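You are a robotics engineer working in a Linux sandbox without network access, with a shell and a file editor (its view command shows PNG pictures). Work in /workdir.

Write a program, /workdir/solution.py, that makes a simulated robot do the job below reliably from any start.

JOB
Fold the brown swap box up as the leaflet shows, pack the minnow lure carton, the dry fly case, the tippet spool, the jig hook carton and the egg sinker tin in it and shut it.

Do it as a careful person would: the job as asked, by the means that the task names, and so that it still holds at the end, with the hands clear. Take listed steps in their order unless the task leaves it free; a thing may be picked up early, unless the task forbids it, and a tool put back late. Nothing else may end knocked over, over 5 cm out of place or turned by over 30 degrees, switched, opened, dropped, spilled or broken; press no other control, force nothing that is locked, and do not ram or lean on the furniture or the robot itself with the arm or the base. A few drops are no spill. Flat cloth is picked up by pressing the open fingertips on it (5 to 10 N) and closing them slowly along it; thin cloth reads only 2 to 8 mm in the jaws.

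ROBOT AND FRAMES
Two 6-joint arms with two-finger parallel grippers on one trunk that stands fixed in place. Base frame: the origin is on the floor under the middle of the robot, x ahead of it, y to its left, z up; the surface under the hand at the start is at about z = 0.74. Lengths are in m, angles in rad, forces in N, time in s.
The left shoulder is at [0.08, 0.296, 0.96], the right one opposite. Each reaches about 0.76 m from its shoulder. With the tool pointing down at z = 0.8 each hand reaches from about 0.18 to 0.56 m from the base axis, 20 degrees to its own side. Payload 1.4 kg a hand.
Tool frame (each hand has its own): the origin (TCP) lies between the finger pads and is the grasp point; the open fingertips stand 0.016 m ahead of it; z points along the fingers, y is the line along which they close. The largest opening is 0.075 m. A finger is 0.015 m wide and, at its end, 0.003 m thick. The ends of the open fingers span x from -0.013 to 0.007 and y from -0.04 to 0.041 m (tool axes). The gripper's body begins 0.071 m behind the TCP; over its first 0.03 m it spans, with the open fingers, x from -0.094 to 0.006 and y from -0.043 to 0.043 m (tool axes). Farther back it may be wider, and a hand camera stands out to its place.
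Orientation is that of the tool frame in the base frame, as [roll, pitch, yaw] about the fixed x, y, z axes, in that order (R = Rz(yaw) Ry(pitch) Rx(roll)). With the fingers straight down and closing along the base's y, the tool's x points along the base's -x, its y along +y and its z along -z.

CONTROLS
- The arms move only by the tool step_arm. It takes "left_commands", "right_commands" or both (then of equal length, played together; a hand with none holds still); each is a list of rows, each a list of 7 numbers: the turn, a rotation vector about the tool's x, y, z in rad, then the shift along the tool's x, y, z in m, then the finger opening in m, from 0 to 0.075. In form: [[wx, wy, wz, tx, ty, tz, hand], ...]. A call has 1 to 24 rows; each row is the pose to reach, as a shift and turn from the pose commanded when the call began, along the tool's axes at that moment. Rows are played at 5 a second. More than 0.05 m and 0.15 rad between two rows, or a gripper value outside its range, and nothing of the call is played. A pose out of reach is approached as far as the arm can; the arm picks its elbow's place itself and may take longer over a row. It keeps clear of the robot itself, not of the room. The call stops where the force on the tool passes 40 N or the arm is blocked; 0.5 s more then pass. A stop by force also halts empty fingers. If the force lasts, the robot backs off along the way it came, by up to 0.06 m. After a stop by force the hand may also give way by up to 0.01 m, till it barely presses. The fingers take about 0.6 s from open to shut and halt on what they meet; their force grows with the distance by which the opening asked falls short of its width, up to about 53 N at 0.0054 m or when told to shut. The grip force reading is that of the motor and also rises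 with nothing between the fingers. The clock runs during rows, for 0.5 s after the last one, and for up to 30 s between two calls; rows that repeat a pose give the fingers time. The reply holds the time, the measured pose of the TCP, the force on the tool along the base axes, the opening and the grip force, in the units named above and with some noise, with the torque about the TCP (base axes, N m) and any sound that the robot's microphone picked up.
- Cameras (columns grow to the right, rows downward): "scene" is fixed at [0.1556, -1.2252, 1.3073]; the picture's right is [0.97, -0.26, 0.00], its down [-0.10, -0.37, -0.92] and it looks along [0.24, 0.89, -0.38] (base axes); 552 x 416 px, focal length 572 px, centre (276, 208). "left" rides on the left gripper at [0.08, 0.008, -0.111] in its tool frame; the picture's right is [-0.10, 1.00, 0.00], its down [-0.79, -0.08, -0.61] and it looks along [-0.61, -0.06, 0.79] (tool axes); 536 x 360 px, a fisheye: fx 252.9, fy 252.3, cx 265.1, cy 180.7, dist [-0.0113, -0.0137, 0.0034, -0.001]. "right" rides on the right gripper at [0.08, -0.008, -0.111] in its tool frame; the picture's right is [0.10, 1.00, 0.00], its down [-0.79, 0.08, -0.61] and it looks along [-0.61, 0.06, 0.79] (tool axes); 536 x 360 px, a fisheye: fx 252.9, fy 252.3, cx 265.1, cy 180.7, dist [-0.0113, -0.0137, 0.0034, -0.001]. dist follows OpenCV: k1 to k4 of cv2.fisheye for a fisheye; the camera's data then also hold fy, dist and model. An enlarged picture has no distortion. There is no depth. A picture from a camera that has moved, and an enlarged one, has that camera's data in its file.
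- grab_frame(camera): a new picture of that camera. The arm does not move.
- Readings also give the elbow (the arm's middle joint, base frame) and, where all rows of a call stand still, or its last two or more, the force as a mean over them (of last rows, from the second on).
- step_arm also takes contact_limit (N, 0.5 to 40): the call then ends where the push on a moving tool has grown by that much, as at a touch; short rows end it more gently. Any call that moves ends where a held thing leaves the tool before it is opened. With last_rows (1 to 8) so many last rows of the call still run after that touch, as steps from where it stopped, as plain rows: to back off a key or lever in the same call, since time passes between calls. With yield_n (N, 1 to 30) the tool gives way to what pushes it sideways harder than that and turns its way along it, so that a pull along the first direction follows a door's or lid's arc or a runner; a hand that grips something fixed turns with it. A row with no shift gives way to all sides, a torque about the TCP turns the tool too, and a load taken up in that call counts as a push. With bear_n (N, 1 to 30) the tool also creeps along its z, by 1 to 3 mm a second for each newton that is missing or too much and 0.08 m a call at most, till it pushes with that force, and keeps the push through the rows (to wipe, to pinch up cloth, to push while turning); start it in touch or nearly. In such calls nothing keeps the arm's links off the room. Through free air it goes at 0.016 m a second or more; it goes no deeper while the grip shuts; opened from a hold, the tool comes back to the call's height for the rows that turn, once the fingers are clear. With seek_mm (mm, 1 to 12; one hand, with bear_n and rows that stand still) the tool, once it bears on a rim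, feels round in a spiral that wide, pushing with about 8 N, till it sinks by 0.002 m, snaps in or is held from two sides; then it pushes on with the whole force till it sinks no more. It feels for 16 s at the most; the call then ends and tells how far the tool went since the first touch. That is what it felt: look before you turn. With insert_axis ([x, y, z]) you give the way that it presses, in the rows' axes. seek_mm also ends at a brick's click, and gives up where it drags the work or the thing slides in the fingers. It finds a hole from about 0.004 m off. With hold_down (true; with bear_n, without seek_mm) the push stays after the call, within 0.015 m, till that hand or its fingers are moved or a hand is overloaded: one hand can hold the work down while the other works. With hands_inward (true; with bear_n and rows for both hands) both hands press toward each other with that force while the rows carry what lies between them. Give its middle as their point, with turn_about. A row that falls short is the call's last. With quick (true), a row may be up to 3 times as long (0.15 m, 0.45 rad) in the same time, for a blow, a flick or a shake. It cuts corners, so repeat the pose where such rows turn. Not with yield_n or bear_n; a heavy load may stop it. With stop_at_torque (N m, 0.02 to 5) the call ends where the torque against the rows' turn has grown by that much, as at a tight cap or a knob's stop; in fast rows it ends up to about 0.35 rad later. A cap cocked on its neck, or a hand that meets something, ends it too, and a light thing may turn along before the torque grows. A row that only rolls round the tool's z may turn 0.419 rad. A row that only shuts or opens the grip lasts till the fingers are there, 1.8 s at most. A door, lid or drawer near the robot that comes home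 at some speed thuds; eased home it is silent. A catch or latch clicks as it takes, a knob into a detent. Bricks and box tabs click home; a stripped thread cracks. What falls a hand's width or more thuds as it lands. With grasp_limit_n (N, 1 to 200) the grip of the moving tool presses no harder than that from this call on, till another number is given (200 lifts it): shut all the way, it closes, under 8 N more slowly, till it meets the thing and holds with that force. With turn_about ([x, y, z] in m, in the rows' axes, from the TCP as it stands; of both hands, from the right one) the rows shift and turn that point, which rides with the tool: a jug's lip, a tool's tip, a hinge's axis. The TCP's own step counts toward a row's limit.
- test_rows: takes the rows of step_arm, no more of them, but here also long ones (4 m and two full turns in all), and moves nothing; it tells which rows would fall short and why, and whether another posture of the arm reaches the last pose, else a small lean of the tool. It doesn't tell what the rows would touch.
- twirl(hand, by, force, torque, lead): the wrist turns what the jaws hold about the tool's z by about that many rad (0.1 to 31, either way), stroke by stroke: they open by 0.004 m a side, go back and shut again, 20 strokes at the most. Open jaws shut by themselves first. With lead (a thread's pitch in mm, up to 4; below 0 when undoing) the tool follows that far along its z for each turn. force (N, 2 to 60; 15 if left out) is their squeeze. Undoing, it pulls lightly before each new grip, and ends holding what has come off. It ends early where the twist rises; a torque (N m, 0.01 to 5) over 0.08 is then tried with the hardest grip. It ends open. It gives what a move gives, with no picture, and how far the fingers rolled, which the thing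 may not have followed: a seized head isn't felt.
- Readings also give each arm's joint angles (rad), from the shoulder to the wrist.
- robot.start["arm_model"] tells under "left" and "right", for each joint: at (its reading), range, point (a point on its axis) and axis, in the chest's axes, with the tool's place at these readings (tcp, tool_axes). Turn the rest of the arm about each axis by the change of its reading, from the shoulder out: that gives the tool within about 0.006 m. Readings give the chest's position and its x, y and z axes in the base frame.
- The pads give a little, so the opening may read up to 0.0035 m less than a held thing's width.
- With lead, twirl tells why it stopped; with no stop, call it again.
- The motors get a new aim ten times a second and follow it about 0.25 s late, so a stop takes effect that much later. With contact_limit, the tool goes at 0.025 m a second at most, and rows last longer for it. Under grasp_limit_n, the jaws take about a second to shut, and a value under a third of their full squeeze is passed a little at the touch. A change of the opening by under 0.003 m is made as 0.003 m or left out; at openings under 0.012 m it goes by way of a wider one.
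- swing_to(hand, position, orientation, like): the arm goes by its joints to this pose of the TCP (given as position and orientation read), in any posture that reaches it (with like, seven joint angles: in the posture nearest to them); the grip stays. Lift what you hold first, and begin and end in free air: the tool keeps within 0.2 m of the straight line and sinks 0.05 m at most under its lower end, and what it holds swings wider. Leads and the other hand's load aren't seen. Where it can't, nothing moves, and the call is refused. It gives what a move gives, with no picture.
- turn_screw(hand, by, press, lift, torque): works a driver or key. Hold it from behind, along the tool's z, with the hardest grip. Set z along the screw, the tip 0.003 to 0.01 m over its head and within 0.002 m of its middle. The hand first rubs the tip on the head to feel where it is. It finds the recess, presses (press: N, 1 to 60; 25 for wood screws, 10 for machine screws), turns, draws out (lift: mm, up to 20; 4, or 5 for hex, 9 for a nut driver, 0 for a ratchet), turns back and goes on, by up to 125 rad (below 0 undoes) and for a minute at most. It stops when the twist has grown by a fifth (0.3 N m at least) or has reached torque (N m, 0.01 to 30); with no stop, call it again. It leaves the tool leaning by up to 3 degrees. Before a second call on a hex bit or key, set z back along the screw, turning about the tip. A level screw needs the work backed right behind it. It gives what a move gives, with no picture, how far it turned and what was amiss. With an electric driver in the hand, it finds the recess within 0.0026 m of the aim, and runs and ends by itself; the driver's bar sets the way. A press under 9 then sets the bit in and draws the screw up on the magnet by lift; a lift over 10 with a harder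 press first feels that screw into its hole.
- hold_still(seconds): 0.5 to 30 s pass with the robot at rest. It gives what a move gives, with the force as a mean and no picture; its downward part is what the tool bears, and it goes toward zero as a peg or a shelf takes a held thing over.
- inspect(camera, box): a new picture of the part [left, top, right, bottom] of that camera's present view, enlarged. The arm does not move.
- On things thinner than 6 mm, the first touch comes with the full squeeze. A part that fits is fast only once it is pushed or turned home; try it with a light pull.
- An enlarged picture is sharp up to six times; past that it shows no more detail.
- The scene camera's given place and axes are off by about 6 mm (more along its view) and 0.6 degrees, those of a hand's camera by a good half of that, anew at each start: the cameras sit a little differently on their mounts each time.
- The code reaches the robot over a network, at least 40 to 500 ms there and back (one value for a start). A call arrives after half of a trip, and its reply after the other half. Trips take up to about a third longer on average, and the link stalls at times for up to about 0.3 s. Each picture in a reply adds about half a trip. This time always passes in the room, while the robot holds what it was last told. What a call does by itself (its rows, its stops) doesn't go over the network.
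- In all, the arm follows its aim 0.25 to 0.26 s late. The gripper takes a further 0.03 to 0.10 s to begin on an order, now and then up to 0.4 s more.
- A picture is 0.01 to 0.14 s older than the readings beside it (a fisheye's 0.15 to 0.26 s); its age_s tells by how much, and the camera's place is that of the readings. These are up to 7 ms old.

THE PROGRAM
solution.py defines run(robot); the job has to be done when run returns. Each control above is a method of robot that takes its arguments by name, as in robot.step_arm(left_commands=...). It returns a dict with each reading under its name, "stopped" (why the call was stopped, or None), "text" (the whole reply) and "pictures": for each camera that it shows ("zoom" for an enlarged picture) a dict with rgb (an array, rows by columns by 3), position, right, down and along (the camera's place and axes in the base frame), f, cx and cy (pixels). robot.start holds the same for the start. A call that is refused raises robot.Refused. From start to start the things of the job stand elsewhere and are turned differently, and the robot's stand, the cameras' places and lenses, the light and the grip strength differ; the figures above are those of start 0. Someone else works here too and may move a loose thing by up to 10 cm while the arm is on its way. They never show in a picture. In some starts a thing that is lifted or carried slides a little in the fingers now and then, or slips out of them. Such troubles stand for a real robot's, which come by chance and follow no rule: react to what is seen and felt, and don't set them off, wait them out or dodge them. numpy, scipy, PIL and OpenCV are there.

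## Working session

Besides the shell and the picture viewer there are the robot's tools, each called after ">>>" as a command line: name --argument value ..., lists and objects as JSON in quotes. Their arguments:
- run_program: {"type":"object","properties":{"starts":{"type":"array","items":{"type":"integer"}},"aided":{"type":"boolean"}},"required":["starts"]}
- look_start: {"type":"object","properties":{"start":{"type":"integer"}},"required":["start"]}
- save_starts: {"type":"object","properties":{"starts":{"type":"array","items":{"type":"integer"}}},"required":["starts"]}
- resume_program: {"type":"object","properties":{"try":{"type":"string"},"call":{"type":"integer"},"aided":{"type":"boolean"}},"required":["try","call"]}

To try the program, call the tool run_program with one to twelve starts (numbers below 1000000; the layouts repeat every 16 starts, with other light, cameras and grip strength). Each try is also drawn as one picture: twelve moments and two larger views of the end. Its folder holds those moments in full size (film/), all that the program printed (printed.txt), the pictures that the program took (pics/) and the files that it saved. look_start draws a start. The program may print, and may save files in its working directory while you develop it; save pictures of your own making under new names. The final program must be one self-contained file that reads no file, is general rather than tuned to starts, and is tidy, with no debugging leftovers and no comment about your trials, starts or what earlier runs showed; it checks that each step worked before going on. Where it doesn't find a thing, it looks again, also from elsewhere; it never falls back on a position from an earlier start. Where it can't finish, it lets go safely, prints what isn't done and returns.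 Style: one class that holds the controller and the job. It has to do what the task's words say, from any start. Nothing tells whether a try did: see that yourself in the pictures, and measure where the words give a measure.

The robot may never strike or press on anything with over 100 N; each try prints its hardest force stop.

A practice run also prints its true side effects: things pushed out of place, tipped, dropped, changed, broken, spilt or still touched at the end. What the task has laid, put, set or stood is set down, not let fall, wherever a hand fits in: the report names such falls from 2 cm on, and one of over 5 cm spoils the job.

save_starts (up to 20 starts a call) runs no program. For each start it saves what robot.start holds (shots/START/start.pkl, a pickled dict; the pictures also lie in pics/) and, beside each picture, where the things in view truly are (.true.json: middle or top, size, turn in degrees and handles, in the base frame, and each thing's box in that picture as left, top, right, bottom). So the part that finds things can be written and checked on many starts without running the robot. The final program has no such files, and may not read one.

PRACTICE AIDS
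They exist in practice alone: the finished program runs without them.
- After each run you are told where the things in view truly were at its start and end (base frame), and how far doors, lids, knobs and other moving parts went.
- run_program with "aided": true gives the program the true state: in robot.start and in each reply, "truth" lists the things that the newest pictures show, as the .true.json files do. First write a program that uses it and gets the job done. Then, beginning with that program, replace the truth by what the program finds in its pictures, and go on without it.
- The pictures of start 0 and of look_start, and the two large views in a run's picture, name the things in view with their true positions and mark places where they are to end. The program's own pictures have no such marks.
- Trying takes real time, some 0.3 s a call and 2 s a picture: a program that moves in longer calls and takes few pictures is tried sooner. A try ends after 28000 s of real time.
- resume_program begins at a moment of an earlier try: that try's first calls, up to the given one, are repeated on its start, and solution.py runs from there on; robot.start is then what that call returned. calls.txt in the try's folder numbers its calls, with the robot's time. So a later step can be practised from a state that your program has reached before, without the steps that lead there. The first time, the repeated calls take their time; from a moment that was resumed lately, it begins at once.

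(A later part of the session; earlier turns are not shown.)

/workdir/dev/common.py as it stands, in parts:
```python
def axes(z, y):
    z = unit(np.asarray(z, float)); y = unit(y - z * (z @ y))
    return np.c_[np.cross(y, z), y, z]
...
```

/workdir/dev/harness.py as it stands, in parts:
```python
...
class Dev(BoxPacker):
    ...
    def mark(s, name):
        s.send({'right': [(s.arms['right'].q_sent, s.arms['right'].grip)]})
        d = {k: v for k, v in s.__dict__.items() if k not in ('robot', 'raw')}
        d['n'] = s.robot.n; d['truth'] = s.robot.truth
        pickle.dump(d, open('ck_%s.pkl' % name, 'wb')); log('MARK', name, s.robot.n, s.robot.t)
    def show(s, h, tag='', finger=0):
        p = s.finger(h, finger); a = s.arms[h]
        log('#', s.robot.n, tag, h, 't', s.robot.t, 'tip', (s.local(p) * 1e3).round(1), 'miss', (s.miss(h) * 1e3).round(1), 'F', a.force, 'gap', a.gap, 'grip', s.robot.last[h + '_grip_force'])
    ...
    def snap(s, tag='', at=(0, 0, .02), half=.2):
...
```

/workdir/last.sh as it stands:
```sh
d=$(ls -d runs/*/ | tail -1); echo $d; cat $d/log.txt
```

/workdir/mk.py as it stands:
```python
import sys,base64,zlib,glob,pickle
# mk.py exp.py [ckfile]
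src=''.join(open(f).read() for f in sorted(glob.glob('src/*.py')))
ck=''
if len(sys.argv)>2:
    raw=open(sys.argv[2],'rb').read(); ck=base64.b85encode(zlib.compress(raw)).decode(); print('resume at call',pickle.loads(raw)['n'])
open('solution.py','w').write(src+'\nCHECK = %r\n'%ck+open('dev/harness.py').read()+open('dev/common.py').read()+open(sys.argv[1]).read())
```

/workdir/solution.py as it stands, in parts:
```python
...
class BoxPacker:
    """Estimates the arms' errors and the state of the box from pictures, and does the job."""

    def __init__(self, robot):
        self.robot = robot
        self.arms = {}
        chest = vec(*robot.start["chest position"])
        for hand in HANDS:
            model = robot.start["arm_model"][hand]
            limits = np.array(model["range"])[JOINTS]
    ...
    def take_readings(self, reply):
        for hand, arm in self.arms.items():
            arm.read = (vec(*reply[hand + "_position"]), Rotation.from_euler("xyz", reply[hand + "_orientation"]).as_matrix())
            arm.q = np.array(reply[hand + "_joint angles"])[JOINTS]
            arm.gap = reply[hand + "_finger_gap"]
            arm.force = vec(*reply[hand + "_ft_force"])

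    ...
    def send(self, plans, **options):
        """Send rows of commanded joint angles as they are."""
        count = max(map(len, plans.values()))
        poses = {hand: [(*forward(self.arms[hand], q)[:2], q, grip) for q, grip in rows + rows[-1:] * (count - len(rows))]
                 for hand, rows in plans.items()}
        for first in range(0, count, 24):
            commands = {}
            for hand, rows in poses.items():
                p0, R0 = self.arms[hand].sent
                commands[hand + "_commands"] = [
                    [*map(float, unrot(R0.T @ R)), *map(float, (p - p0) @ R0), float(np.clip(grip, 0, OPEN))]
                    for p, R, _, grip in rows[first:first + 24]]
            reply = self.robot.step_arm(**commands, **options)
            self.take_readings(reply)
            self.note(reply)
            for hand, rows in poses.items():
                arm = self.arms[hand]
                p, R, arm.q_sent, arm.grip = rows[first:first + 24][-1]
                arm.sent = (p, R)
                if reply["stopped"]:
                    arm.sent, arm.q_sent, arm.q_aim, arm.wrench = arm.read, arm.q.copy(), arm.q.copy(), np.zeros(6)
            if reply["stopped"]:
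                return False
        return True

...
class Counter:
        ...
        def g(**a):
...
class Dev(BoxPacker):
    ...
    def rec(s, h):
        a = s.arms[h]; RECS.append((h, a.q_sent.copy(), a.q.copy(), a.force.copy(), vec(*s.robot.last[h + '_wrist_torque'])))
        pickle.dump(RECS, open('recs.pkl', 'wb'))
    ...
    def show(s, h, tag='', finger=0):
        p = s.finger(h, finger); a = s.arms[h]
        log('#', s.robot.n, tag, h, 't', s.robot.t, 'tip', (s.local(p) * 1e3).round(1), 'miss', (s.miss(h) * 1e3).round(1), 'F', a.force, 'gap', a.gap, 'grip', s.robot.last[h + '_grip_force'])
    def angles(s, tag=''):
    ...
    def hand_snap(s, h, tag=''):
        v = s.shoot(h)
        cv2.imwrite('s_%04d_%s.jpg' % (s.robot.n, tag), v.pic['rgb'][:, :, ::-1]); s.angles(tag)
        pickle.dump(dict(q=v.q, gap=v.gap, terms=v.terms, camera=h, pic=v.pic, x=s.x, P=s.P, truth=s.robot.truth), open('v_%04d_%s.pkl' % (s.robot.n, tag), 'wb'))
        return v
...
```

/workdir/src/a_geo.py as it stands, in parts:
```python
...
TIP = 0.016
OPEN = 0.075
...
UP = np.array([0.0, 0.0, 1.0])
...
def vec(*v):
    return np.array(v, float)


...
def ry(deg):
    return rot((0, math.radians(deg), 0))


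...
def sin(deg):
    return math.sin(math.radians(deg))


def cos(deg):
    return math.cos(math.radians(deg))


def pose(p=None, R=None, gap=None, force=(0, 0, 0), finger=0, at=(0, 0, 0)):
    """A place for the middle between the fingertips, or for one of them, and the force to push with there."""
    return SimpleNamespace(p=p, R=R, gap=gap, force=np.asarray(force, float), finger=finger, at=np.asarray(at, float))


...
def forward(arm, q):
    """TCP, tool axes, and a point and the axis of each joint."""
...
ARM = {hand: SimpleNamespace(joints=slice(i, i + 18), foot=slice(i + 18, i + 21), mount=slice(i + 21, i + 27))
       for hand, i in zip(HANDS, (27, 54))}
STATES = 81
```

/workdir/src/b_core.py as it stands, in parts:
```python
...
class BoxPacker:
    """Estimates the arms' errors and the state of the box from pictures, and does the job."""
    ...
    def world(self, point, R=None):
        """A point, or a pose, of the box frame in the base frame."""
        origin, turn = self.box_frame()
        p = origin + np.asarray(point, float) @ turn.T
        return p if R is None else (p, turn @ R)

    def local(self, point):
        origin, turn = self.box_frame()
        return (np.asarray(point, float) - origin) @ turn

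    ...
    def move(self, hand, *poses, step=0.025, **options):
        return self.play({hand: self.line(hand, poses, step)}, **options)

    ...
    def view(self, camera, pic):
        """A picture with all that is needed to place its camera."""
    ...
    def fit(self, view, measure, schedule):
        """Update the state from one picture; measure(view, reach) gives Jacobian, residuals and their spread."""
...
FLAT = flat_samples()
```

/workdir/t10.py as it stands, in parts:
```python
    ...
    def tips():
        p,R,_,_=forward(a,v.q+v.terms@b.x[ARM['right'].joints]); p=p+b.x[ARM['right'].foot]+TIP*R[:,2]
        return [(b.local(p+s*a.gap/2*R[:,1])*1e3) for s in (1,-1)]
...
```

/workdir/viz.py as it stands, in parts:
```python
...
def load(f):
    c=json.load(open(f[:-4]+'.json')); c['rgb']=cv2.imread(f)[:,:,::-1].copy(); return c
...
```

```bash
cd /workdir
cat >> dev/common.py <<'E'
def straddle(b, H, n, s, anchor, span, phi, N, asked=None, z=.001, pitch=0):
    """inner finger on the card `anchor` inside the hinge point H, outer finger `span` further out along n; s=+1: tool y points outward"""
    n = np.asarray(n, float); y = cos(phi) * n + sin(phi) * UP
    R = axes(sin(phi) * n - cos(phi) * UP, s * y) @ ry(pitch)
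    p, R = b.world(np.asarray(H, float) - anchor * n + z * UP, R)
    return pose(p, R, span if asked is None else max(0, asked), (0, 0, -N), at=(0, -s * span / 2, 0))
E
cat > exp/e10.py <<'E'
def main(b):
    H, n, s, h = vec(-.1015, 0, 0), vec(-1, 0, 0), -1, 'right'
    S = lambda *a, **k: straddle(b, H, n, s, *a, **k)
    def sh(t): b.show(h, t, -s); b.snap(t, (-.1, 0, .02), .12)
    a = .028
    for stage, (th0, th1) in enumerate(((0, 20), (6, 48), (28, 75))):
        b.move(h, S(a, OPEN, -5, 1, z=0), S(a, OPEN, -5, 1, z=0), step=.003)
        b.move(h, S(a, OPEN, -5, 16, z=0), step=.003)
        sp = a + .043 * cos(th0)
        b.move(h, *[S(a, sp, -5, 16, sp - .014, z=0)] * 5, step=.003, grasp_limit_n=12); b.show(h, 'sq', -s)
        rows = []
        for th in np.linspace(th0, th1, 9):
            d = vec(a + .043 * cos(th), .043 * sin(th) - .003); bite = .043 * sin(th0)
            sp = math.sqrt(d @ d - bite ** 2); phi = math.degrees(math.atan2(d[1], d[0]) - math.atan2(bite, sp))
            rows.append(S(a, sp, phi, 16, sp - .012, z=0))
        b.move(h, *rows, step=.003); sh('up%d' % stage)
        b.move(h, S(a, sp, phi, 1, z=0), S(a, OPEN, 0, 0, z=.008), step=.008); sh('rel%d' % stage)
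    b.mark('three')
    a = .005
    for over in (0, 15, 30, 45):
        b.move(h, S(a, .05, 0, 0, z=.008), S(a, .05, 0, 1, z=0), S(a, .05, 0, 12, z=0), step=.004)
        b.move(h, S(a, .008, 0, 12, z=0), S(a, .008, over, 12, z=0), S(a, .008, over, 12, z=0), step=.003); sh('over%d' % over)
        b.move(h, S(a, .008, 0, 12, z=0), S(a, .05, -10, 0, z=.012), step=.005); sh('rel%d' % over)
    b.robot.hold_still(seconds=20); sh('wait'); b.mark('end')
E
python3 mk.py exp/e10.py runs/013_start15/ck_pre.pkl
```

```text
resume at call 59
```

>>> resume_program --try "013_start15" --call 59 --aided true

```text
start 15: the program ran to its end; ended at 95 s after 0 calls; force stops 0; side effects: none; picture: runs/016_start15/film.png
truly, at the start (base frame, m): brown swap box middle [0.4, -0.09, 0.741], turned -180.0 degrees; minnow lure carton middle [0.505, 0.23, 0.76], turned -90.0 degrees; brown swap box inside top [0.4, -0.092, 0.743], turned -180.0 degrees; dry fly case middle [0.42, 0.27, 0.757], turned -90.0 degrees; tippet spool middle [0.49, 0.136, 0.757], turned 102.0 degrees; jig hook carton middle [0.42, 0.178, 0.757], turned -90.0 degrees; egg sinker tin middle [0.339, 0.27, 0.758], turned 23.0 degrees; brown swap box right side middle [0.277, -0.09, 0.741], turned to 0.0 degrees (shut 90.0, open 0.0); brown swap box right front ear middle [0.277, 0.015, 0.741], turned to -0.0 degrees (shut 90.0, open 0.0); brown swap box front wall middle [0.4, 0.013, 0.741], turned to -0.0 degrees (shut 90.0, open 0.0); brown swap box right back ear middle [0.277, -0.193, 0.741], turned to 0.0 degrees (shut 90.0, open 0.0); brown swap box wall top middle [0.4, 0.038, 0.741], turned to -0.0 degrees (shut 90.0, open 0.0); brown swap box inner wall middle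 [0.4, 0.062, 0.741], turned to 0.0 degrees (shut 90.0, open 0.0); brown swap box back wall middle [0.4, -0.194, 0.741], turned to -0.0 degrees (shut 90.0, open 0.0); swap goods board middle [0.4, 0.23, 0.744], turned -90.0 degrees; brown swap box right lid wing middle [0.287, -0.294, 0.741], turned to 0.0 degrees (shut 90.0, open 0.0)
truly, at the end (base frame, m): brown swap box middle [0.4, -0.09, 0.741], turned -180.0 degrees; minnow lure carton middle [0.505, 0.23, 0.76], turned -90.0 degrees; brown swap box inside top [0.4, -0.092, 0.743], turned -180.0 degrees; dry fly case middle [0.42, 0.27, 0.757], turned -90.0 degrees; tippet spool middle [0.49, 0.136, 0.757], turned 102.0 degrees; jig hook carton middle [0.42, 0.178, 0.757], turned -90.0 degrees; egg sinker tin middle [0.339, 0.27, 0.758], turned 23.0 degrees; brown swap box right side middle [0.277, -0.09, 0.741], turned to 0.0 degrees (shut 90.0, open 0.0); brown swap box right back ear middle [0.277, -0.193, 0.741], turned to 0.0 degrees (shut 90.0, open 0.0); brown swap box right front ear middle [0.277, 0.015, 0.741], turned to -0.0 degrees (shut 90.0, open 0.0); brown swap box back wall middle [0.4, -0.194, 0.741], turned to -0.0 degrees (shut 90.0, open 0.0); brown swap box front wall middle [0.4, 0.013, 0.741], turned to -0.0 degrees (shut 90.0, open 0.0); brown swap box wall top middle [0.4, 0.038, 0.741], turned to -0.0 degrees (shut 90.0, open 0.0); brown swap box inner wall middle [0.4, 0.062, 0.741], turned to 0.0 degrees (shut 90.0, open 0.0); brown swap box right lid wing middle [0.287, -0.294, 0.741], turned to 0.0 degrees (shut 90.0, open 0.0); brown swap box lid middle [0.4, -0.292, 0.741], turned to 0.0 degrees (shut 90.0, open 0.0)
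truly, parts that move: brown swap box right side turns from 90 (shut) to 0 (open) degrees: 0 at the start, 0 to 0 on the way, 0 at the end; brown swap box right front ear turns from 90 (shut) to 0 (open) degrees: -0 at the start, -0 to -0 on the way, -0 at the end; brown swap box front wall turns from 90 (shut) to 0 (open) degrees: -0 at the start, -0 to -0 on the way, -0 at the end; brown swap box right back ear turns from 90 (shut) to 0 (open) degrees: 0 at the start, 0 to 0 on the way, 0 at the end; brown swap box wall top turns from 90 (shut) to 0 (open) degrees: -0 at the start, -0 to -0 on the way, -0 at the end; brown swap box inner wall turns from 90 (shut) to 0 (open) degrees: 0 at the start, 0 to 0 on the way, 0 at the end; brown swap box back wall turns from 90 (shut) to 0 (open) degrees: -0 at the start, -0 to -0 on the way, -0 at the end; brown swap box right lid wing turns from 90 (shut) to 0 (open) degrees: 0 at the start, 0 to 0 on the way, 0 at the end
ile "solution.py", line 673, in run
    main(b)
    ~~~~^^^
  File "solution.py", line 716, in main
    b.move(h, S(a, OPEN, -5, 1, z=0), S(a, OPEN, -5, 1, z=0), step=.003)
    ~~~~~~^^^^^^^^^^^^^^^^^^^^^^^^^^^^^^^^^^^^^^^^^^^^^^^^^^^^^^^^^^^^^^
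  File "solution.py", line 391, in move
    return self.play({hand: self.line(hand, poses, step)}, **options)
                            ~~~~~~~~~^^^^^^^^^^^^^^^^^^^
  File "solution.py", line 339, in line
    raise Failed("the %s hand does not reach %s" % (hand, np.round(p, 3)))
<run_path>.Failed: the right hand does not reach [ 0.285 -0.091  0.737]
```

```bash
cd /workdir && sh last.sh
```

```text
runs/016_start15/
Traceback (most recent call last):
  File "solution.py", line 673, in run
    main(b)
    ~~~~^^^
  File "solution.py", line 716, in main
    b.move(h, S(a, OPEN, -5, 1, z=0), S(a, OPEN, -5, 1, z=0), step=.003)
    ~~~~~~^^^^^^^^^^^^^^^^^^^^^^^^^^^^^^^^^^^^^^^^^^^^^^^^^^^^^^^^^^^^^^
  File "solution.py", line 391, in move
    return self.play({hand: self.line(hand, poses, step)}, **options)
                            ~~~~~~~~~^^^^^^^^^^^^^^^^^^^
  File "solution.py", line 339, in line
    raise Failed("the %s hand does not reach %s" % (hand, np.round(p, 3)))
<run_path>.Failed: the right hand does not reach [ 0.285 -0.091  0.737]
```

```bash
cd /workdir && cat > dry.py <<'E'
"""dry run of solution.py on ideal kinematics: dry.py [start]"""
import sys,os,pickle,numpy as np,runpy
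from scipy.spatial.transform import Rotation
os.makedirs('/tmp/dry',exist_ok=True); os.system('rm -f /tmp/dry/*'); os.chdir('/tmp/dry')
M=runpy.run_path('/workdir/solution.py')
start=pickle.load(open('/workdir/shots/%s/start.pkl'%(sys.argv[1] if len(sys.argv)>1 else 15),'rb'))
class Fake:
    Refused=RuntimeError
    def __init__(s): s.start=start; s.t=0
    def bind(s,b):
        s.b=b; s.cmd={h:a.sent for h,a in b.arms.items()}; s.q={h:a.q.copy() for h,a in b.arms.items()}; s.g={h:a.gap for h,a in b.arms.items()}
    def reply(s):
        r=dict(text='',stopped=None,time_s=round(s.t,1))
        for h in s.cmd:
            r[h+'_position']=s.cmd[h][0]; r[h+'_orientation']=Rotation.from_matrix(s.cmd[h][1]).as_euler('xyz'); r[h+'_joint angles']=np.insert(s.q[h],2,0)
            r[h+'_finger_gap']=s.g[h]; r[h+'_ft_force']=[0,0,0]; r[h+'_wrist_torque']=[0,0,0]; r[h+'_grip_force']=0
        return r
    def step_arm(s,**k):
        for h in s.cmd:
            rows=k.get(h+'_commands')
            if not rows: continue
            p0,R0=s.cmd[h]; last=np.zeros(6); s.t+=.2*len(rows)+.7
            for r in rows:
                r=np.array(r); assert np.linalg.norm(r[3:6]-last[3:])<=.05 and np.linalg.norm(M['unrot'](M['rot'](r[:3])@M['rot'](last[:3]).T))<=.15,('row too long',r,last); last=r[:6]
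                s.cmd[h]=(p0+R0@r[3:6],R0@M['rot'](r[:3])); s.q[h],_=M['inverse'](s.b.arms[h],*s.cmd[h],s.q[h]); s.g[h]=r[6]
        return s.reply()
    def hold_still(s,**k): return s.reply()
    def grab_frame(s,camera): return dict(text='',pictures={camera:start['pictures'][camera]})
    def inspect(s,camera,box): return dict(text='',pictures={'zoom':start['pictures'][camera]})
f=Fake(); b=M['Dev'](f); f.bind(b); b.dry=True
b.fit_flat=lambda v:0.; b.settle=lambda *a,**k:None
M['main'](b); print('dry ok',b.robot.n,'calls',round(f.t),'s')
E
sed -i 's/vec(-1, 0, 0), -1, /vec(-1, 0, 0), 1, /' exp/e10.py; python3 mk.py exp/e10.py runs/013_start15/ck_pre.pkl; python3 dry.py 2>&1 | tail -3
```

```text
resume at call 59
    pickle.dump(d, open('ck_%s.pkl' % name, 'wb')); log('MARK', name, s.robot.n, s.robot.t)
    ~~~~~~~~~~~^^^^^^^^^^^^^^^^^^^^^^^^^^^^^^^^^^^
_pickle.PicklingError: Can't pickle <function <lambda> at 0x7f25327b9940>: attribute lookup <lambda> on __main__ failed
```

```bash
cd /workdir && sed -i "s/b.settle=lambda \*a,\*\*k:None/b.settle=lambda *a,**k:None; b.mark=lambda n:None/" dry.py; python3 dry.py 2>&1 | tail -3
```

```text
  File "/workdir/solution.py", line 339, in line
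    raise Failed("the %s hand does not reach %s" % (hand, np.round(p, 3)))
<run_path>.Failed: the right hand does not reach [ 0.296 -0.091  0.743]
```

>>> resume_program --try "013_start15" --call 59 --aided true

```text
start 15: the program ran to its end; ended at 160 s after 39 calls; force stops 0; side effects: swap box is still touched; swap box right side is still touched; picture: runs/017_start15/film.png
truly, at the start (base frame, m): brown swap box middle [0.4, -0.09, 0.741], turned -180.0 degrees; minnow lure carton middle [0.505, 0.23, 0.76], turned -90.0 degrees; brown swap box inside top [0.4, -0.092, 0.743], turned -180.0 degrees; dry fly case middle [0.42, 0.27, 0.757], turned -90.0 degrees; tippet spool middle [0.49, 0.136, 0.757], turned 102.0 degrees; jig hook carton middle [0.42, 0.178, 0.757], turned -90.0 degrees; egg sinker tin middle [0.339, 0.27, 0.758], turned 23.0 degrees; brown swap box right side middle [0.277, -0.09, 0.741], turned to 0.0 degrees (shut 90.0, open 0.0); brown swap box right front ear middle [0.277, 0.015, 0.741], turned to -0.0 degrees (shut 90.0, open 0.0); brown swap box front wall middle [0.4, 0.013, 0.741], turned to -0.0 degrees (shut 90.0, open 0.0); brown swap box right back ear middle [0.277, -0.193, 0.741], turned to 0.0 degrees (shut 90.0, open 0.0); brown swap box wall top middle [0.4, 0.038, 0.741], turned to -0.0 degrees (shut 90.0, open 0.0); brown swap box inner wall middle [0.4, 0.062, 0.741], turned to 0.0 degrees (shut 90.0, open 0.0); brown swap box back wall middle [0.4, -0.194, 0.741], turned to -0.0 degrees (shut 90.0, open 0.0); swap goods board middle [0.4, 0.23, 0.744], turned -90.0 degrees; brown swap box right lid wing middle [0.287, -0.294, 0.741], turned to 0.0 degrees (shut 90.0, open 0.0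)
truly, at the end (base frame, m): brown swap box middle [0.36, -0.082, 0.741], turned -176.0 degrees; minnow lure carton middle [0.505, 0.23, 0.76], turned -90.0 degrees; brown swap box inside top [0.361, -0.083, 0.743], turned -176.0 degrees; dry fly case middle [0.42, 0.27, 0.757], turned -90.0 degrees; tippet spool middle [0.49, 0.136, 0.757], turned 102.0 degrees; jig hook carton middle [0.42, 0.178, 0.757], turned -90.0 degrees; egg sinker tin middle [0.339, 0.27, 0.758], turned 23.0 degrees; brown swap box right side middle [0.238, -0.091, 0.742], turned to 0.2 degrees (shut 90.0, open 0.0); brown swap box right back ear middle [0.245, -0.193, 0.742], turned to 0.0 degrees (shut 90.0, open 0.0); brown swap box right front ear middle [0.23, 0.015, 0.742], turned to 0.0 degrees (shut 90.0, open 0.0); brown swap box back wall middle [0.368, -0.185, 0.741], turned to 0.0 degrees (shut 90.0, open 0.0); brown swap box front wall middle [0.353, 0.021, 0.742], turned to 0.5 degrees (shut 90.0, open 0.0); brown swap box wall top middle [0.351, 0.046, 0.742], turned to -0.0 degrees (shut 90.0, open 0.0); brown swap box inner wall middle [0.35, 0.07, 0.742], turned to -0.0 degrees (shut 90.0, open 0.0); brown swap box right lid wing middle [0.262, -0.293, 0.742], turned to 0.5 degrees (shut 90.0, open 0.0); brown swap box left side middle [0.483, -0.073, 0.742], turned to 0.1 degrees (shut 90.0, open 0.0)
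truly, parts that move: brown swap box right side turns from 90 (shut) to 0 (open) degrees: 0 at the start, 0 to 19.6 on the way, 0.2 at the end; brown swap box right front ear turns from 90 (shut) to 0 (open) degrees: -0 at the start, -0 to -0 on the way, 0 at the end; brown swap box front wall turns from 90 (shut) to 0 (open) degrees: -0 at the start, -0 to 0.6 on the way, 0.5 at the end; brown swap box right back ear turns from 90 (shut) to 0 (open) degrees: 0 at the start, 0 to 0 on the way, 0 at the end; brown swap box wall top turns from 90 (shut) to 0 (open) degrees: -0 at the start, -0 to -0 on the way, -0 at the end; brown swap box inner wall turns from 90 (shut) to 0 (open) degrees: 0 at the start, 0 to 0 on the way, -0 at the end; brown swap box back wall turns from 90 (shut) to 0 (open) degrees: -0 at the start, -0 to 0.8 on the way, 0 at the end; brown swap box right lid wing turns from 90 (shut) to 0 (open) degrees: 0 at the start, 0 to 0.5 on the way, 0.5 at the end
 line 731, in main
    b.move(h, S(a, .008, 0, 12, z=0), S(a, .008, over, 12, z=0), S(a, .008, over, 12, z=0), step=.003); sh('over%d' % over)
    ~~~~~~^^^^^^^^^^^^^^^^^^^^^^^^^^^^^^^^^^^^^^^^^^^^^^^^^^^^^^^^^^^^^^^^^^^^^^^^^^^^^^^^^^^^^^^^^^^^
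  File "solution.py", line 391, in move
    return self.play({hand: self.line(hand, poses, step)}, **options)
                            ~~~~~~~~~^^^^^^^^^^^^^^^^^^^
  File "solution.py", line 339, in line
    raise Failed("the %s hand does not reach %s" % (hand, np.round(p, 3)))
<run_path>.Failed: the right hand does not reach [ 0.296 -0.091  0.743]
```

```bash
cd /workdir && sh last.sh
```

```text
runs/017_start15/
# 62 sq right t 99.6 tip [-86.9  -0.5   0.8] miss [-8.6 -0.4  2.8] F [-2.5 -0.8 19.3] gap 0.0612 grip 7.3
# 63 up0 right t 102.2 tip [-85.4   0.8   0.3] miss [-7.4  0.4  0.4] F [-3.1 -1.8 16.2] gap 0.0598 grip 9.3
    up0 {'Nside': 19.6} ([0.399, -0.09, 0.741], -180.0, 0)
# 66 rel0 right t 104.6 tip [-74.2  -1.3   6.6] miss [-0.6 -1.1 -1.2] F [ 4.2  4.3 -1.1] gap 0.0749 grip 0.0
    rel0 {'Nside': 3.9} ([0.401, -0.091, 0.742], 180.0, 0)
# 70 sq right t 109.5 tip [-87.    1.8   0.5] miss [-8.6  1.9  2.6] F [ 0.3  1.2 21.3] gap 0.0608 grip 14.1
# 71 up1 right t 113.8 tip [-86.7   1.9  -0.3] miss [-6.9  1.9 -2.3] F [-5.7 -3.4 16.3] gap 0.0504 grip 0.0
    up1 {'Nside': 7.1} ([0.4, -0.091, 0.741], 180.0, 0)
# 73 rel1 right t 116.5 tip [-74.3  -0.3   7.3] miss [-0.8 -0.1 -0.5] F [ 4.9  4.1 -3.3] gap 0.0749 grip 0.1
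    rel1 {'Nside': 7.1} ([0.405, -0.093, 0.741], 179.0, 0)
# 77 sq right t 121.8 tip [-86.9   1.2   0.7] miss [-9.1  1.2  2.5] F [-0.2  2.1 20.9] gap 0.0572 grip 13.1
# 78 up2 right t 126.1 tip [-89.    1.9  -0.4] miss [-10.    2.   -1.8] F [-5.8 -2.5 16.8] gap 0.04 grip 0.0
    up2 {'Nside': 11.6} ([0.408, -0.093, 0.741], 179.0, 0)
# 80 rel2 right t 128.8 tip [-74.9  -0.5   6.7] miss [-1.3 -0.5 -1. ] F [ 3.4  3.2 -1.9] gap 0.0749 grip 0.0
    rel2 {'Nside': 11.6} ([0.415, -0.096, 0.741], 178.0, 0)
MARK three 82 129.8
# 84 over0 right t 134.6 tip [-98.2  -0.6   1.3] miss [-16.   -0.5   2.2] F [-6.5 -0.7 16.5] gap 0.0367 grip 10.9
    over0 {'Nside': 6.3} ([0.41, -0.094, 0.742], 179.0, 0)
# 86 rel0 right t 136.6 tip [-98.   -2.   10.8] miss [-1.3 -2.  -1.2] F [ 3.5  3.7 -2.8] gap 0.0497 grip 0.0
    rel0 {'Nside': 8.6} ([0.414, -0.095, 0.742], 178.0, 0)
# 89 over15 right t 143.2 tip [-100.3    0.1    0.7] miss [-4.8  0.1  1.1] F [-3.5 -0.4 12.3] gap 0.0101 grip 0.0
    over15 {'Nside': 2.6, 'front wall': 0.6, 'back wall': 0.8} ([0.41, -0.093, 0.746], 180.0, 3)
# 91 rel15 right t 146.0 tip [-91.5  -0.1  14.1] miss [ 4.9 -0.2  1.6] F [1.6 2.1 0.2] gap 0.0504 grip 0.1
    rel15 {'Nside': 2.8, 'front wall': 0.6, 'Nlid wing': 0.5} ([0.396, -0.088, 0.744], -179.0, 1)
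# 94 over30 right t 154.0 tip [-98.5   1.6  -0.4] miss [-2.2  1.6 -0.2] F [-7.  -4.1 13.1] gap 0.0086 grip 0.0
    over30 {'Nside': 7.7, 'front wall': 0.5, 'Nlid wing': 0.5} ([0.393, -0.086, 0.741], -178.0, 0)
# 96 rel30 right t 157.7 tip [-93.4   1.9  14.5] miss [3. 2. 2.] F [ 3.9  4.6 -2.6] gap 0.0504 grip 0.0
    rel30 {'Nside': 7.5, 'front wall': 0.5, 'Nlid wing': 0.5} ([0.361, -0.082, 0.742], -176.0, 0)
Traceback (most recent call last):
  File "solution.py", line 673, in run
    main(b)
    ~~~~^^^
  File "solution.py", line 731, in main
    b.move(h, S(a, .008, 0, 12, z=0), S(a, .008, over, 12, z=0), S(a, .008, over, 12, z=0), step=.003); sh('over%d' % over)
    ~~~~~~^^^^^^^^^^^^^^^^^^^^^^^^^^^^^^^^^^^^^^^^^^^^^^^^^^^^^^^^^^^^^^^^^^^^^^^^^^^^^^^^^^^^^^^^^^^^
  File "solution.py", line 391, in move
    return self.play({hand: self.line(hand, poses, step)}, **options)
                            ~~~~~~~~~^^^^^^^^^^^^^^^^^^^
  File "solution.py", line 339, in line
    raise Failed("the %s hand does not reach %s" % (hand, np.round(p, 3)))
<run_path>.Failed: the right hand does not reach [ 0.296 -0.091  0.743]
```

```bash
cd /workdir
cat > exp/e10.py <<'E'
def main(b):
    H, n, s, h = vec(-.1015, 0, 0), vec(-1, 0, 0), 1, 'right'
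    S = lambda *a, **k: straddle(b, H, n, s, *a, **k)
    def sh(t): b.show(h, t, -s); b.hand_snap(h, t)
    a = .028; N = 24
    b.move(h, S(a, OPEN, -4, 1, z=0), S(a, OPEN, -4, 1, z=0), step=.003); sh('touch')
    b.move(h, S(a, OPEN, -4, N, z=0), step=.003); sh('press')
    sp = a + .043
    b.move(h, *[S(a, sp, -4, N, sp - .025, z=0)] * 8, step=.003, grasp_limit_n=8); sh('sq')
    for th in (0, 8, 16, 22, 28, 34, 40, 48, 56):
        d = vec(a + .043 * cos(th), .043 * sin(th) - .003)
        sp = math.sqrt(d @ d); phi = math.degrees(math.atan2(d[1], d[0]))
        b.move(h, S(a, sp, phi, N, sp - .025, z=0), step=.003); sh('th%d' % th)
    b.move(h, S(a, sp, phi, 1, z=0), S(a, OPEN, 0, 0, z=.008), step=.008); sh('rel')
E
python3 mk.py exp/e10.py runs/013_start15/ck_pre.pkl; python3 dry.py 2>&1 | tail -1
```

```text
resume at call 59
dry ok 98 calls 31 s
```

>>> resume_program --try "013_start15" --call 59 --aided true

```text
start 15: the program ran to its end; ended at 129 s after 39 calls; force stops 0; side effects: none; picture: runs/018_start15/film.png
truly, at the start (base frame, m): brown swap box middle [0.4, -0.09, 0.741], turned -180.0 degrees; minnow lure carton middle [0.505, 0.23, 0.76], turned -90.0 degrees; brown swap box inside top [0.4, -0.092, 0.743], turned -180.0 degrees; dry fly case middle [0.42, 0.27, 0.757], turned -90.0 degrees; tippet spool middle [0.49, 0.136, 0.757], turned 102.0 degrees; jig hook carton middle [0.42, 0.178, 0.757], turned -90.0 degrees; egg sinker tin middle [0.339, 0.27, 0.758], turned 23.0 degrees; brown swap box right side middle [0.277, -0.09, 0.741], turned to 0.0 degrees (shut 90.0, open 0.0); brown swap box right front ear middle [0.277, 0.015, 0.741], turned to -0.0 degrees (shut 90.0, open 0.0); brown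 swap box front wall middle [0.4, 0.013, 0.741], turned to -0.0 degrees (shut 90.0, open 0.0); brown swap box right back ear middle [0.277, -0.193, 0.741], turned to 0.0 degrees (shut 90.0, open 0.0); brown swap box wall top middle [0.4, 0.038, 0.741], turned to -0.0 degrees (shut 90.0, open 0.0); brown swap box inner wall middle [0.4, 0.062, 0.741], turned to 0.0 degrees (shut 90.0, open 0.0); brown swap box back wall middle [0.4, -0.194, 0.741], turned to -0.0 degrees (shut 90.0, open 0.0); swap goods board middle [0.4, 0.23, 0.744], turned -90.0 degrees; brown swap box right lid wing middle [0.287, -0.294, 0.741], turned to 0.0 degrees (shut 90.0, open 0.0)
truly, at the end (base frame, m): brown swap box middle [0.397, -0.09, 0.742], turned -180.0 degrees; minnow lure carton middle [0.505, 0.23, 0.76], turned -90.0 degrees; brown swap box inside top [0.397, -0.091, 0.743], turned -180.0 degrees; dry fly case middle [0.42, 0.27, 0.757], turned -90.0 degrees; tippet spool middle [0.49, 0.136, 0.757], turned 102.0 degrees; jig hook carton middle [0.42, 0.178, 0.757], turned -90.0 degrees; egg sinker tin middle [0.339, 0.27, 0.758], turned 23.0 degrees; brown swap box right side middle [0.274, -0.09, 0.742], turned to 2.3 degrees (shut 90.0, open 0.0); brown swap box right back ear middle [0.274, -0.193, 0.742], turned to 0.0 degrees (shut 90.0, open 0.0); brown swap box right front ear middle [0.274, 0.015, 0.742], turned to 0.0 degrees (shut 90.0, open 0.0); brown swap box back wall middle [0.397, -0.193, 0.742], turned to 0.0 degrees (shut 90.0, open 0.0); brown swap box front wall middle [0.397, 0.014, 0.742], turned to 0.0 degrees (shut 90.0, open 0.0); brown swap box wall top middle [0.396, 0.039, 0.742], turned to -0.0 degrees (shut 90.0, open 0.0); brown swap box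 inner wall middle [0.396, 0.063, 0.742], turned to -0.0 degrees (shut 90.0, open 0.0); brown swap box right lid wing middle [0.284, -0.294, 0.742], turned to 0.0 degrees (shut 90.0, open 0.0); brown swap box lid middle [0.397, -0.291, 0.742], turned to -0.0 degrees (shut 90.0, open 0.0)
truly, parts that move: brown swap box right side turns from 90 (shut) to 0 (open) degrees: 0 at the start, 0 to 15.8 on the way, 2.3 at the end; brown swap box right front ear turns from 90 (shut) to 0 (open) degrees: -0 at the start, -0 to -0 on the way, 0 at the end; brown swap box front wall turns from 90 (shut) to 0 (open) degrees: -0 at the start, -0 to -0 on the way, 0 at the end; brown swap box right back ear turns from 90 (shut) to 0 (open) degrees: 0 at the start, 0 to 0 on the way, 0 at the end; brown swap box wall top turns from 90 (shut) to 0 (open) degrees: -0 at the start, -0 to -0 on the way, -0 at the end; brown swap box inner wall turns from 90 (shut) to 0 (open) degrees: 0 at the start, 0 to 0 on the way, -0 at the end; brown swap box back wall turns from 90 (shut) to 0 (open) degrees: -0 at the start, -0 to -0 on the way, 0 at the end; brown swap box right lid wing turns from 90 (shut) to 0 (open) degrees: 0 at the start, 0 to 0 on the way, 0 at the end
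```

```bash
cd /workdir && sh last.sh; cat > t10.py <<'E'
exec(open('src/a_geo.py').read()+open('src/b_core.py').read())
import pickle,sys,glob
from types import SimpleNamespace as NS
np.set_printoptions(suppress=True,precision=1,linewidth=200)
b=BoxPacker(NS(start=pickle.load(open('shots/15/start.pkl','rb'))))
keep=FLAT[0][:,0]>-.1; FLAT=(FLAT[0][keep],FLAT[1][keep])
for f in sorted(glob.glob(sorted(glob.glob('runs/*'))[-1]+'/v_*.pkl')):
    d=pickle.load(open(f,'rb')); b.x=d['x'].copy(); b.P=d['P'].copy(); a=b.arms['right']; a.q=d['q']; a.gap=d['gap']
    v=b.view('right',d['pic']); v.terms=d['terms']
    def tips():
        p,R,_,_=forward(a,v.q+v.terms@b.x[ARM['right'].joints]); p=p+b.x[ARM['right'].foot]+TIP*R[:,2]
        return [(b.local(p+s*a.gap/2*R[:,1])*1e3) for s in (1,-1)]
    t0=tips()
    i=np.arange(STATES)[ARM['right'].joints][:6]; b.P[i,i]+=.02**2
    r=b.fit(v,b.flat_edges,[24,14,8,4,2.5,2.5]); print(f[-12:],len(r),(abs(r)<.8).mean().round(2),*t0,'->',*tips(),np.degrees(b.x[i]-d['x'][i]))
E
python3 t10.py
```

```text
runs/018_start15/
# 60 touch right t 96.5 tip [-74.4  -0.6   4.2] miss [-0.9 -0.7  4.8] F [2.1 0.6 9.4] gap 0.0749 grip 0.0
    touch {} ([0.4, -0.09, 0.741], -180.0, 0)
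# 63 press right t 99.4 tip [-79.9  -0.9  -1.1] miss [-6.1 -0.7  0.7] F [ 6.4  0.  26.4] gap 0.0742 grip 0.1
    press {} ([0.4, -0.09, 0.741], -180.0, 0)
# 66 sq right t 102.7 tip [-80.4   0.2  -0.9] miss [-6.   0.4  0.8] F [-2.1 -0.8 27.2] gap 0.0691 grip 11.3
    sq {} ([0.398, -0.09, 0.741], -180.0, 0)
# 69 th0 right t 104.7 tip [-80.8   1.   -0.6] miss [-6.4  1.1  0.5] F [-3.7 -1.4 26.2] gap 0.0691 grip 10.6
    th0 {'Nside': 1.0} ([0.398, -0.09, 0.741], -180.0, 0)
# 72 th8 right t 107.0 tip [-80.3   0.4  -0.2] miss [-5.9  0.4  0.6] F [-3.7  0.1 24.1] gap 0.0688 grip 9.5
    th8 {'Nside': 8.6} ([0.398, -0.09, 0.741], -180.0, 0)
# 75 th16 right t 109.3 tip [-79.    1.   -0.2] miss [-4.9  0.8  0.2] F [-4.3 -0.9 24.8] gap 0.0684 grip 6.3
    th16 {'Nside': 15.8} ([0.398, -0.09, 0.741], -180.0, 0)
# 78 th22 right t 111.9 tip [-79.2   2.1  -0.4] miss [ 1.5  1.6 -1.7] F [ 0.2  0.8 24.2] gap 0.0536 grip 0.0
    th22 {'Nside': 2.3} ([0.396, -0.089, 0.741], -180.0, 0)
# 81 th28 right t 114.0 tip [-79.8   2.5  -0.9] miss [ 5.3  2.1 -4.3] F [-1.8 -2.  23.4] gap 0.0436 grip 0.1
    th28 {'Nside': 2.3} ([0.396, -0.089, 0.741], -180.0, 0)
# 84 th34 right t 116.1 tip [-78.4   1.4  -0.8] miss [ 6.1  1.1 -4.7] F [-1.8 -0.7 21.5] gap 0.0436 grip 0.0
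    th34 {'Nside': 2.3} ([0.396, -0.089, 0.741], -180.0, 0)
# 87 th40 right t 118.2 tip [-79.    2.1  -1.3] miss [ 6.4  1.8 -6.6] F [-2.  -2.1 21.3] gap 0.0396 grip 0.1
    th40 {'Nside': 2.3} ([0.396, -0.089, 0.741], -180.0, 0)
# 90 th48 right t 120.8 tip [-77.6   2.   -1.3] miss [ 6.5  1.7 -7.1] F [-1.7 -1.6 23.8] gap 0.0396 grip 0.1
    th48 {'Nside': 2.3} ([0.396, -0.089, 0.741], -180.0, 0)
# 93 th56 right t 123.1 tip [-78.5   2.4  -1.7] miss [ 5.7  2.  -8.9] F [-1.7 -2.2 20.9] gap 0.0356 grip 0.0
    th56 {'Nside': 2.3} ([0.396, -0.089, 0.741], -180.0, 0)
# 96 rel right t 127.4 tip [-75.4  -0.2   6.6] miss [-0.9 -0.2 -1.2] F [ 3.  4. -3.] gap 0.0731 grip 0.1
    rel {'Nside': 2.3} ([0.397, -0.09, 0.742], -180.0, 0)
62_touch.pkl 36 1.0 [-149.2   -0.7    0.1] [-74.4  -0.6   4.2] -> [-148.5   -2.2    0.2] [-73.7  -2.2   4.6] [-0.1 -0.   0.1  0.1  0.3 -0.1]
65_press.pkl 34 1.0 [-154.1   -0.7   -2.7] [-79.9  -0.9  -1.1] -> [-148.6   -2.3   -0.7] [-74.5  -2.5   2.4] [-0.2 -0.4 -0.2  0.1  1.2 -0.2]
_0068_sq.pkl 36 1.0 [-149.4    0.4   -2.6] [-80.4   0.2  -0.9] -> [-144.6   -2.4   -0.7] [-75.6  -2.7   2.3] [-0.3 -0.3 -0.1  0.2  1.2 -0.2]
0071_th0.pkl 36 1.0 [-149.5    1.    -1.5] [-80.4   1.   -0.5] -> [-144.7   -2.4    0.1] [-75.7  -2.7   2.3] [-0.4 -0.3 -0.1  0.2  1.2 -0.1]
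0074_th8.pkl 33 1.0 [-148.7    0.7    4.2] [-80.    0.7  -0.3] -> [-144.7   -2.6    6.1] [-76.   -3.    2.6] [-0.4 -0.4  0.1  0.2  1.  -0. ]
077_th16.pkl 30 1.0 [-146.7    0.9    9.3] [-79.    1.   -0.2] -> [-143.1   -1.7   10.4] [-75.3  -2.1   1.7] [-0.3 -0.2 -0.   0.1  0.8  0. ]
080_th22.pkl 31 1.0 [-124.2    2.4    7.4] [-81.3   2.6  -0.5] -> [-119.1   -1.     8.6] [-76.1  -1.3   1.3] [-0.7 -0.2 -0.1  0.   0.8  0.1]
083_th28.pkl 27 1.0 [-122.7    2.6    9.3] [-80.3   3.   -1. ] -> [-117.8   -0.5   10.1] [-75.4  -0.7   0.3] [-0.6 -0.1 -0.1  0.   0.7  0.2]
086_th34.pkl 23 1.0 [-120.     1.1   12.2] [-78.4   1.4  -0.8] -> [-116.9   -1.    13.1] [-75.2  -1.1   0.4] [-0.4 -0.1 -0.1  0.1  0.5  0. ]
089_th40.pkl 20 1.0 [-116.2    1.6   12.5] [-79.    2.1  -1.3] -> [-112.3   -0.5   13.2] [-75.1  -0.4  -0.3] [-0.5 -0.1 -0.1 -0.   0.5  0.1]
092_th48.pkl 17 1.0 [-113.2    1.5   16. ] [-77.6   2.   -1.3] -> [-110.4   -0.6   16.7] [-74.7  -0.4  -0.5] [-0.4 -0.1 -0.1  0.   0.3  0.1]
095_th56.pkl 12 1.0 [-109.1    1.8   16.4] [-78.5   2.4  -1.7] -> [-105.4   -0.3   17.1] [-74.7  -0.   -0.8] [-0.5 -0.1 -0.2 -0.   0.3  0.2]
0098_rel.pkl 34 1.0 [-148.6   -0.2    6.9] [-75.5  -0.    6.5] -> [-147.4   -2.6    6.8] [-74.3  -2.9   6.5] [-0.3  0.   0.1  0.1  0.3  0. ]
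```

```bash
cd /workdir && cat > exp/e10.py <<'E'
def main(b):
    H, n, s, h = vec(-.1015, 0, 0), vec(-1, 0, 0), 1, 'right'
    S = lambda *a, **k: straddle(b, H, n, s, *a, **k)
    def sh(t): b.show(h, t, -s); b.hand_snap(h, t)
    a = .028; N = 26
    for th0, ths in ((0, (0, 12, 22)), (6, (8, 16, 24, 30, 36, 42, 48, 56))):
        b.move(h, S(a, OPEN, -4, 1, z=0), S(a, OPEN, -4, 1, z=0), step=.003)
        b.move(h, S(a, OPEN, -4, N, z=0), step=.003)
        sp = a + .043
        b.move(h, *[S(a, sp, -4, N, sp - .025, z=0)] * 8, step=.003, grasp_limit_n=17); sh('sq')
        for th in ths:
            d = vec(a + .043 * cos(th), .043 * sin(th) - .003); bite = .043 * sin(th0)
            sp = math.sqrt(d @ d - bite ** 2); phi = math.degrees(math.atan2(d[1], d[0]) - math.atan2(bite, sp))
            b.move(h, S(a, sp, phi, N, sp - .025, z=0), step=.003); sh('th%d' % th)
        b.move(h, S(a, sp, phi, N, OPEN, z=0), S(a, OPEN, phi, 1, z=0), S(a, OPEN, 0, 0, z=.008), step=.008); sh('rel')
    b.mark('two')
E
python3 mk.py exp/e10.py runs/013_start15/ck_pre.pkl; python3 dry.py 2>&1 | tail -1
```

```text
resume at call 59
dry ok 108 calls 45 s
```

>>> resume_program --try "013_start15" --call 59 --aided true

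```text
start 15: the program ran to its end; ended at 147 s after 50 calls; force stops 0; side effects: none; picture: runs/019_start15/film.png
truly, at the start (base frame, m): brown swap box middle [0.4, -0.09, 0.741], turned -180.0 degrees; minnow lure carton middle [0.505, 0.23, 0.76], turned -90.0 degrees; brown swap box inside top [0.4, -0.092, 0.743], turned -180.0 degrees; dry fly case middle [0.42, 0.27, 0.757], turned -90.0 degrees; tippet spool middle [0.49, 0.136, 0.757], turned 102.0 degrees; jig hook carton middle [0.42, 0.178, 0.757], turned -90.0 degrees; egg sinker tin middle [0.339, 0.27, 0.758], turned 23.0 degrees; brown swap box right side middle [0.277, -0.09, 0.741], turned to 0.0 degrees (shut 90.0, open 0.0); brown swap box right front ear middle [0.277, 0.015, 0.741], turned to -0.0 degrees (shut 90.0, open 0.0); brown swap box front wall middle [0.4, 0.013, 0.741], turned to -0.0 degrees (shut 90.0, open 0.0); brown swap box right back ear middle [0.277, -0.193, 0.741], turned to 0.0 degrees (shut 90.0, open 0.0); brown swap box wall top middle [0.4, 0.038, 0.741], turned to -0.0 degrees (shut 90.0, open 0.0); brown swap box inner wall middle [0.4, 0.062, 0.741], turned to 0.0 degrees (shut 90.0, open 0.0); brown swap box back wall middle [0.4, -0.194, 0.741], turned to -0.0 degrees (shut 90.0, open 0.0); swap goods board middle [0.4, 0.23, 0.744], turned -90.0 degrees; brown swap box right lid wing middle [0.287, -0.294, 0.741], turned to 0.0 degrees (shut 90.0, open 0.0)
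truly, at the end (base frame, m): brown swap box middle [0.413, -0.094, 0.742], turned 178.0 degrees; minnow lure carton middle [0.505, 0.23, 0.76], turned -90.0 degrees; brown swap box inside top [0.413, -0.096, 0.743], turned 178.0 degrees; dry fly case middle [0.42, 0.27, 0.757], turned -90.0 degrees; tippet spool middle [0.49, 0.136, 0.757], turned 102.0 degrees; jig hook carton middle [0.42, 0.178, 0.757], turned -90.0 degrees; egg sinker tin middle [0.339, 0.27, 0.758], turned 23.0 degrees; brown swap box right side middle [0.291, -0.091, 0.748], turned to 18.8 degrees (shut 90.0, open 0.0); brown swap box right back ear middle [0.289, -0.194, 0.748], turned to 0.0 degrees (shut 90.0, open 0.0); brown swap box right front ear middle [0.294, 0.014, 0.748], turned to 0.0 degrees (shut 90.0, open 0.0); brown swap box back wall middle [0.41, -0.197, 0.742], turned to -0.0 degrees (shut 90.0, open 0.0); brown swap box front wall middle [0.416, 0.009, 0.742], turned to 0.2 degrees (shut 90.0, open 0.0); brown swap box wall top middle [0.417, 0.034, 0.742], turned to -0.0 degrees (shut 90.0, open 0.0); brown swap box inner wall middle [0.417, 0.058, 0.742], turned to -0.0 degrees (shut 90.0, open 0.0); brown swap box right lid wing middle [0.294, -0.295, 0.742], turned to 0.0 degrees (shut 90.0, open 0.0); brown swap box lid middle [0.408, -0.295, 0.742], turned to 0.0 degrees (shut 90.0, open 0.0)
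truly, parts that move: brown swap box right side turns from 90 (shut) to 0 (open) degrees: 0 at the start, 0 to 41.7 on the way, 18.8 at the end; brown swap box right front ear turns from 90 (shut) to 0 (open) degrees: -0 at the start, -0 to -0 on the way, 0 at the end; brown swap box front wall turns from 90 (shut) to 0 (open) degrees: -0 at the start, -0 to 0.2 on the way, 0.2 at the end; brown swap box right back ear turns from 90 (shut) to 0 (open) degrees: 0 at the start, 0 to 0 on the way, 0 at the end; brown swap box wall top turns from 90 (shut) to 0 (open) degrees: -0 at the start, -0 to -0 on the way, -0 at the end; brown swap box inner wall turns from 90 (shut) to 0 (open) degrees: 0 at the start, 0 to 0 on the way, -0 at the end; brown swap box back wall turns from 90 (shut) to 0 (open) degrees: -0 at the start, -0 to -0 on the way, -0 at the end; brown swap box right lid wing turns from 90 (shut) to 0 (open) degrees: 0 at the start, 0 to 0 on the way, 0 at the end
```

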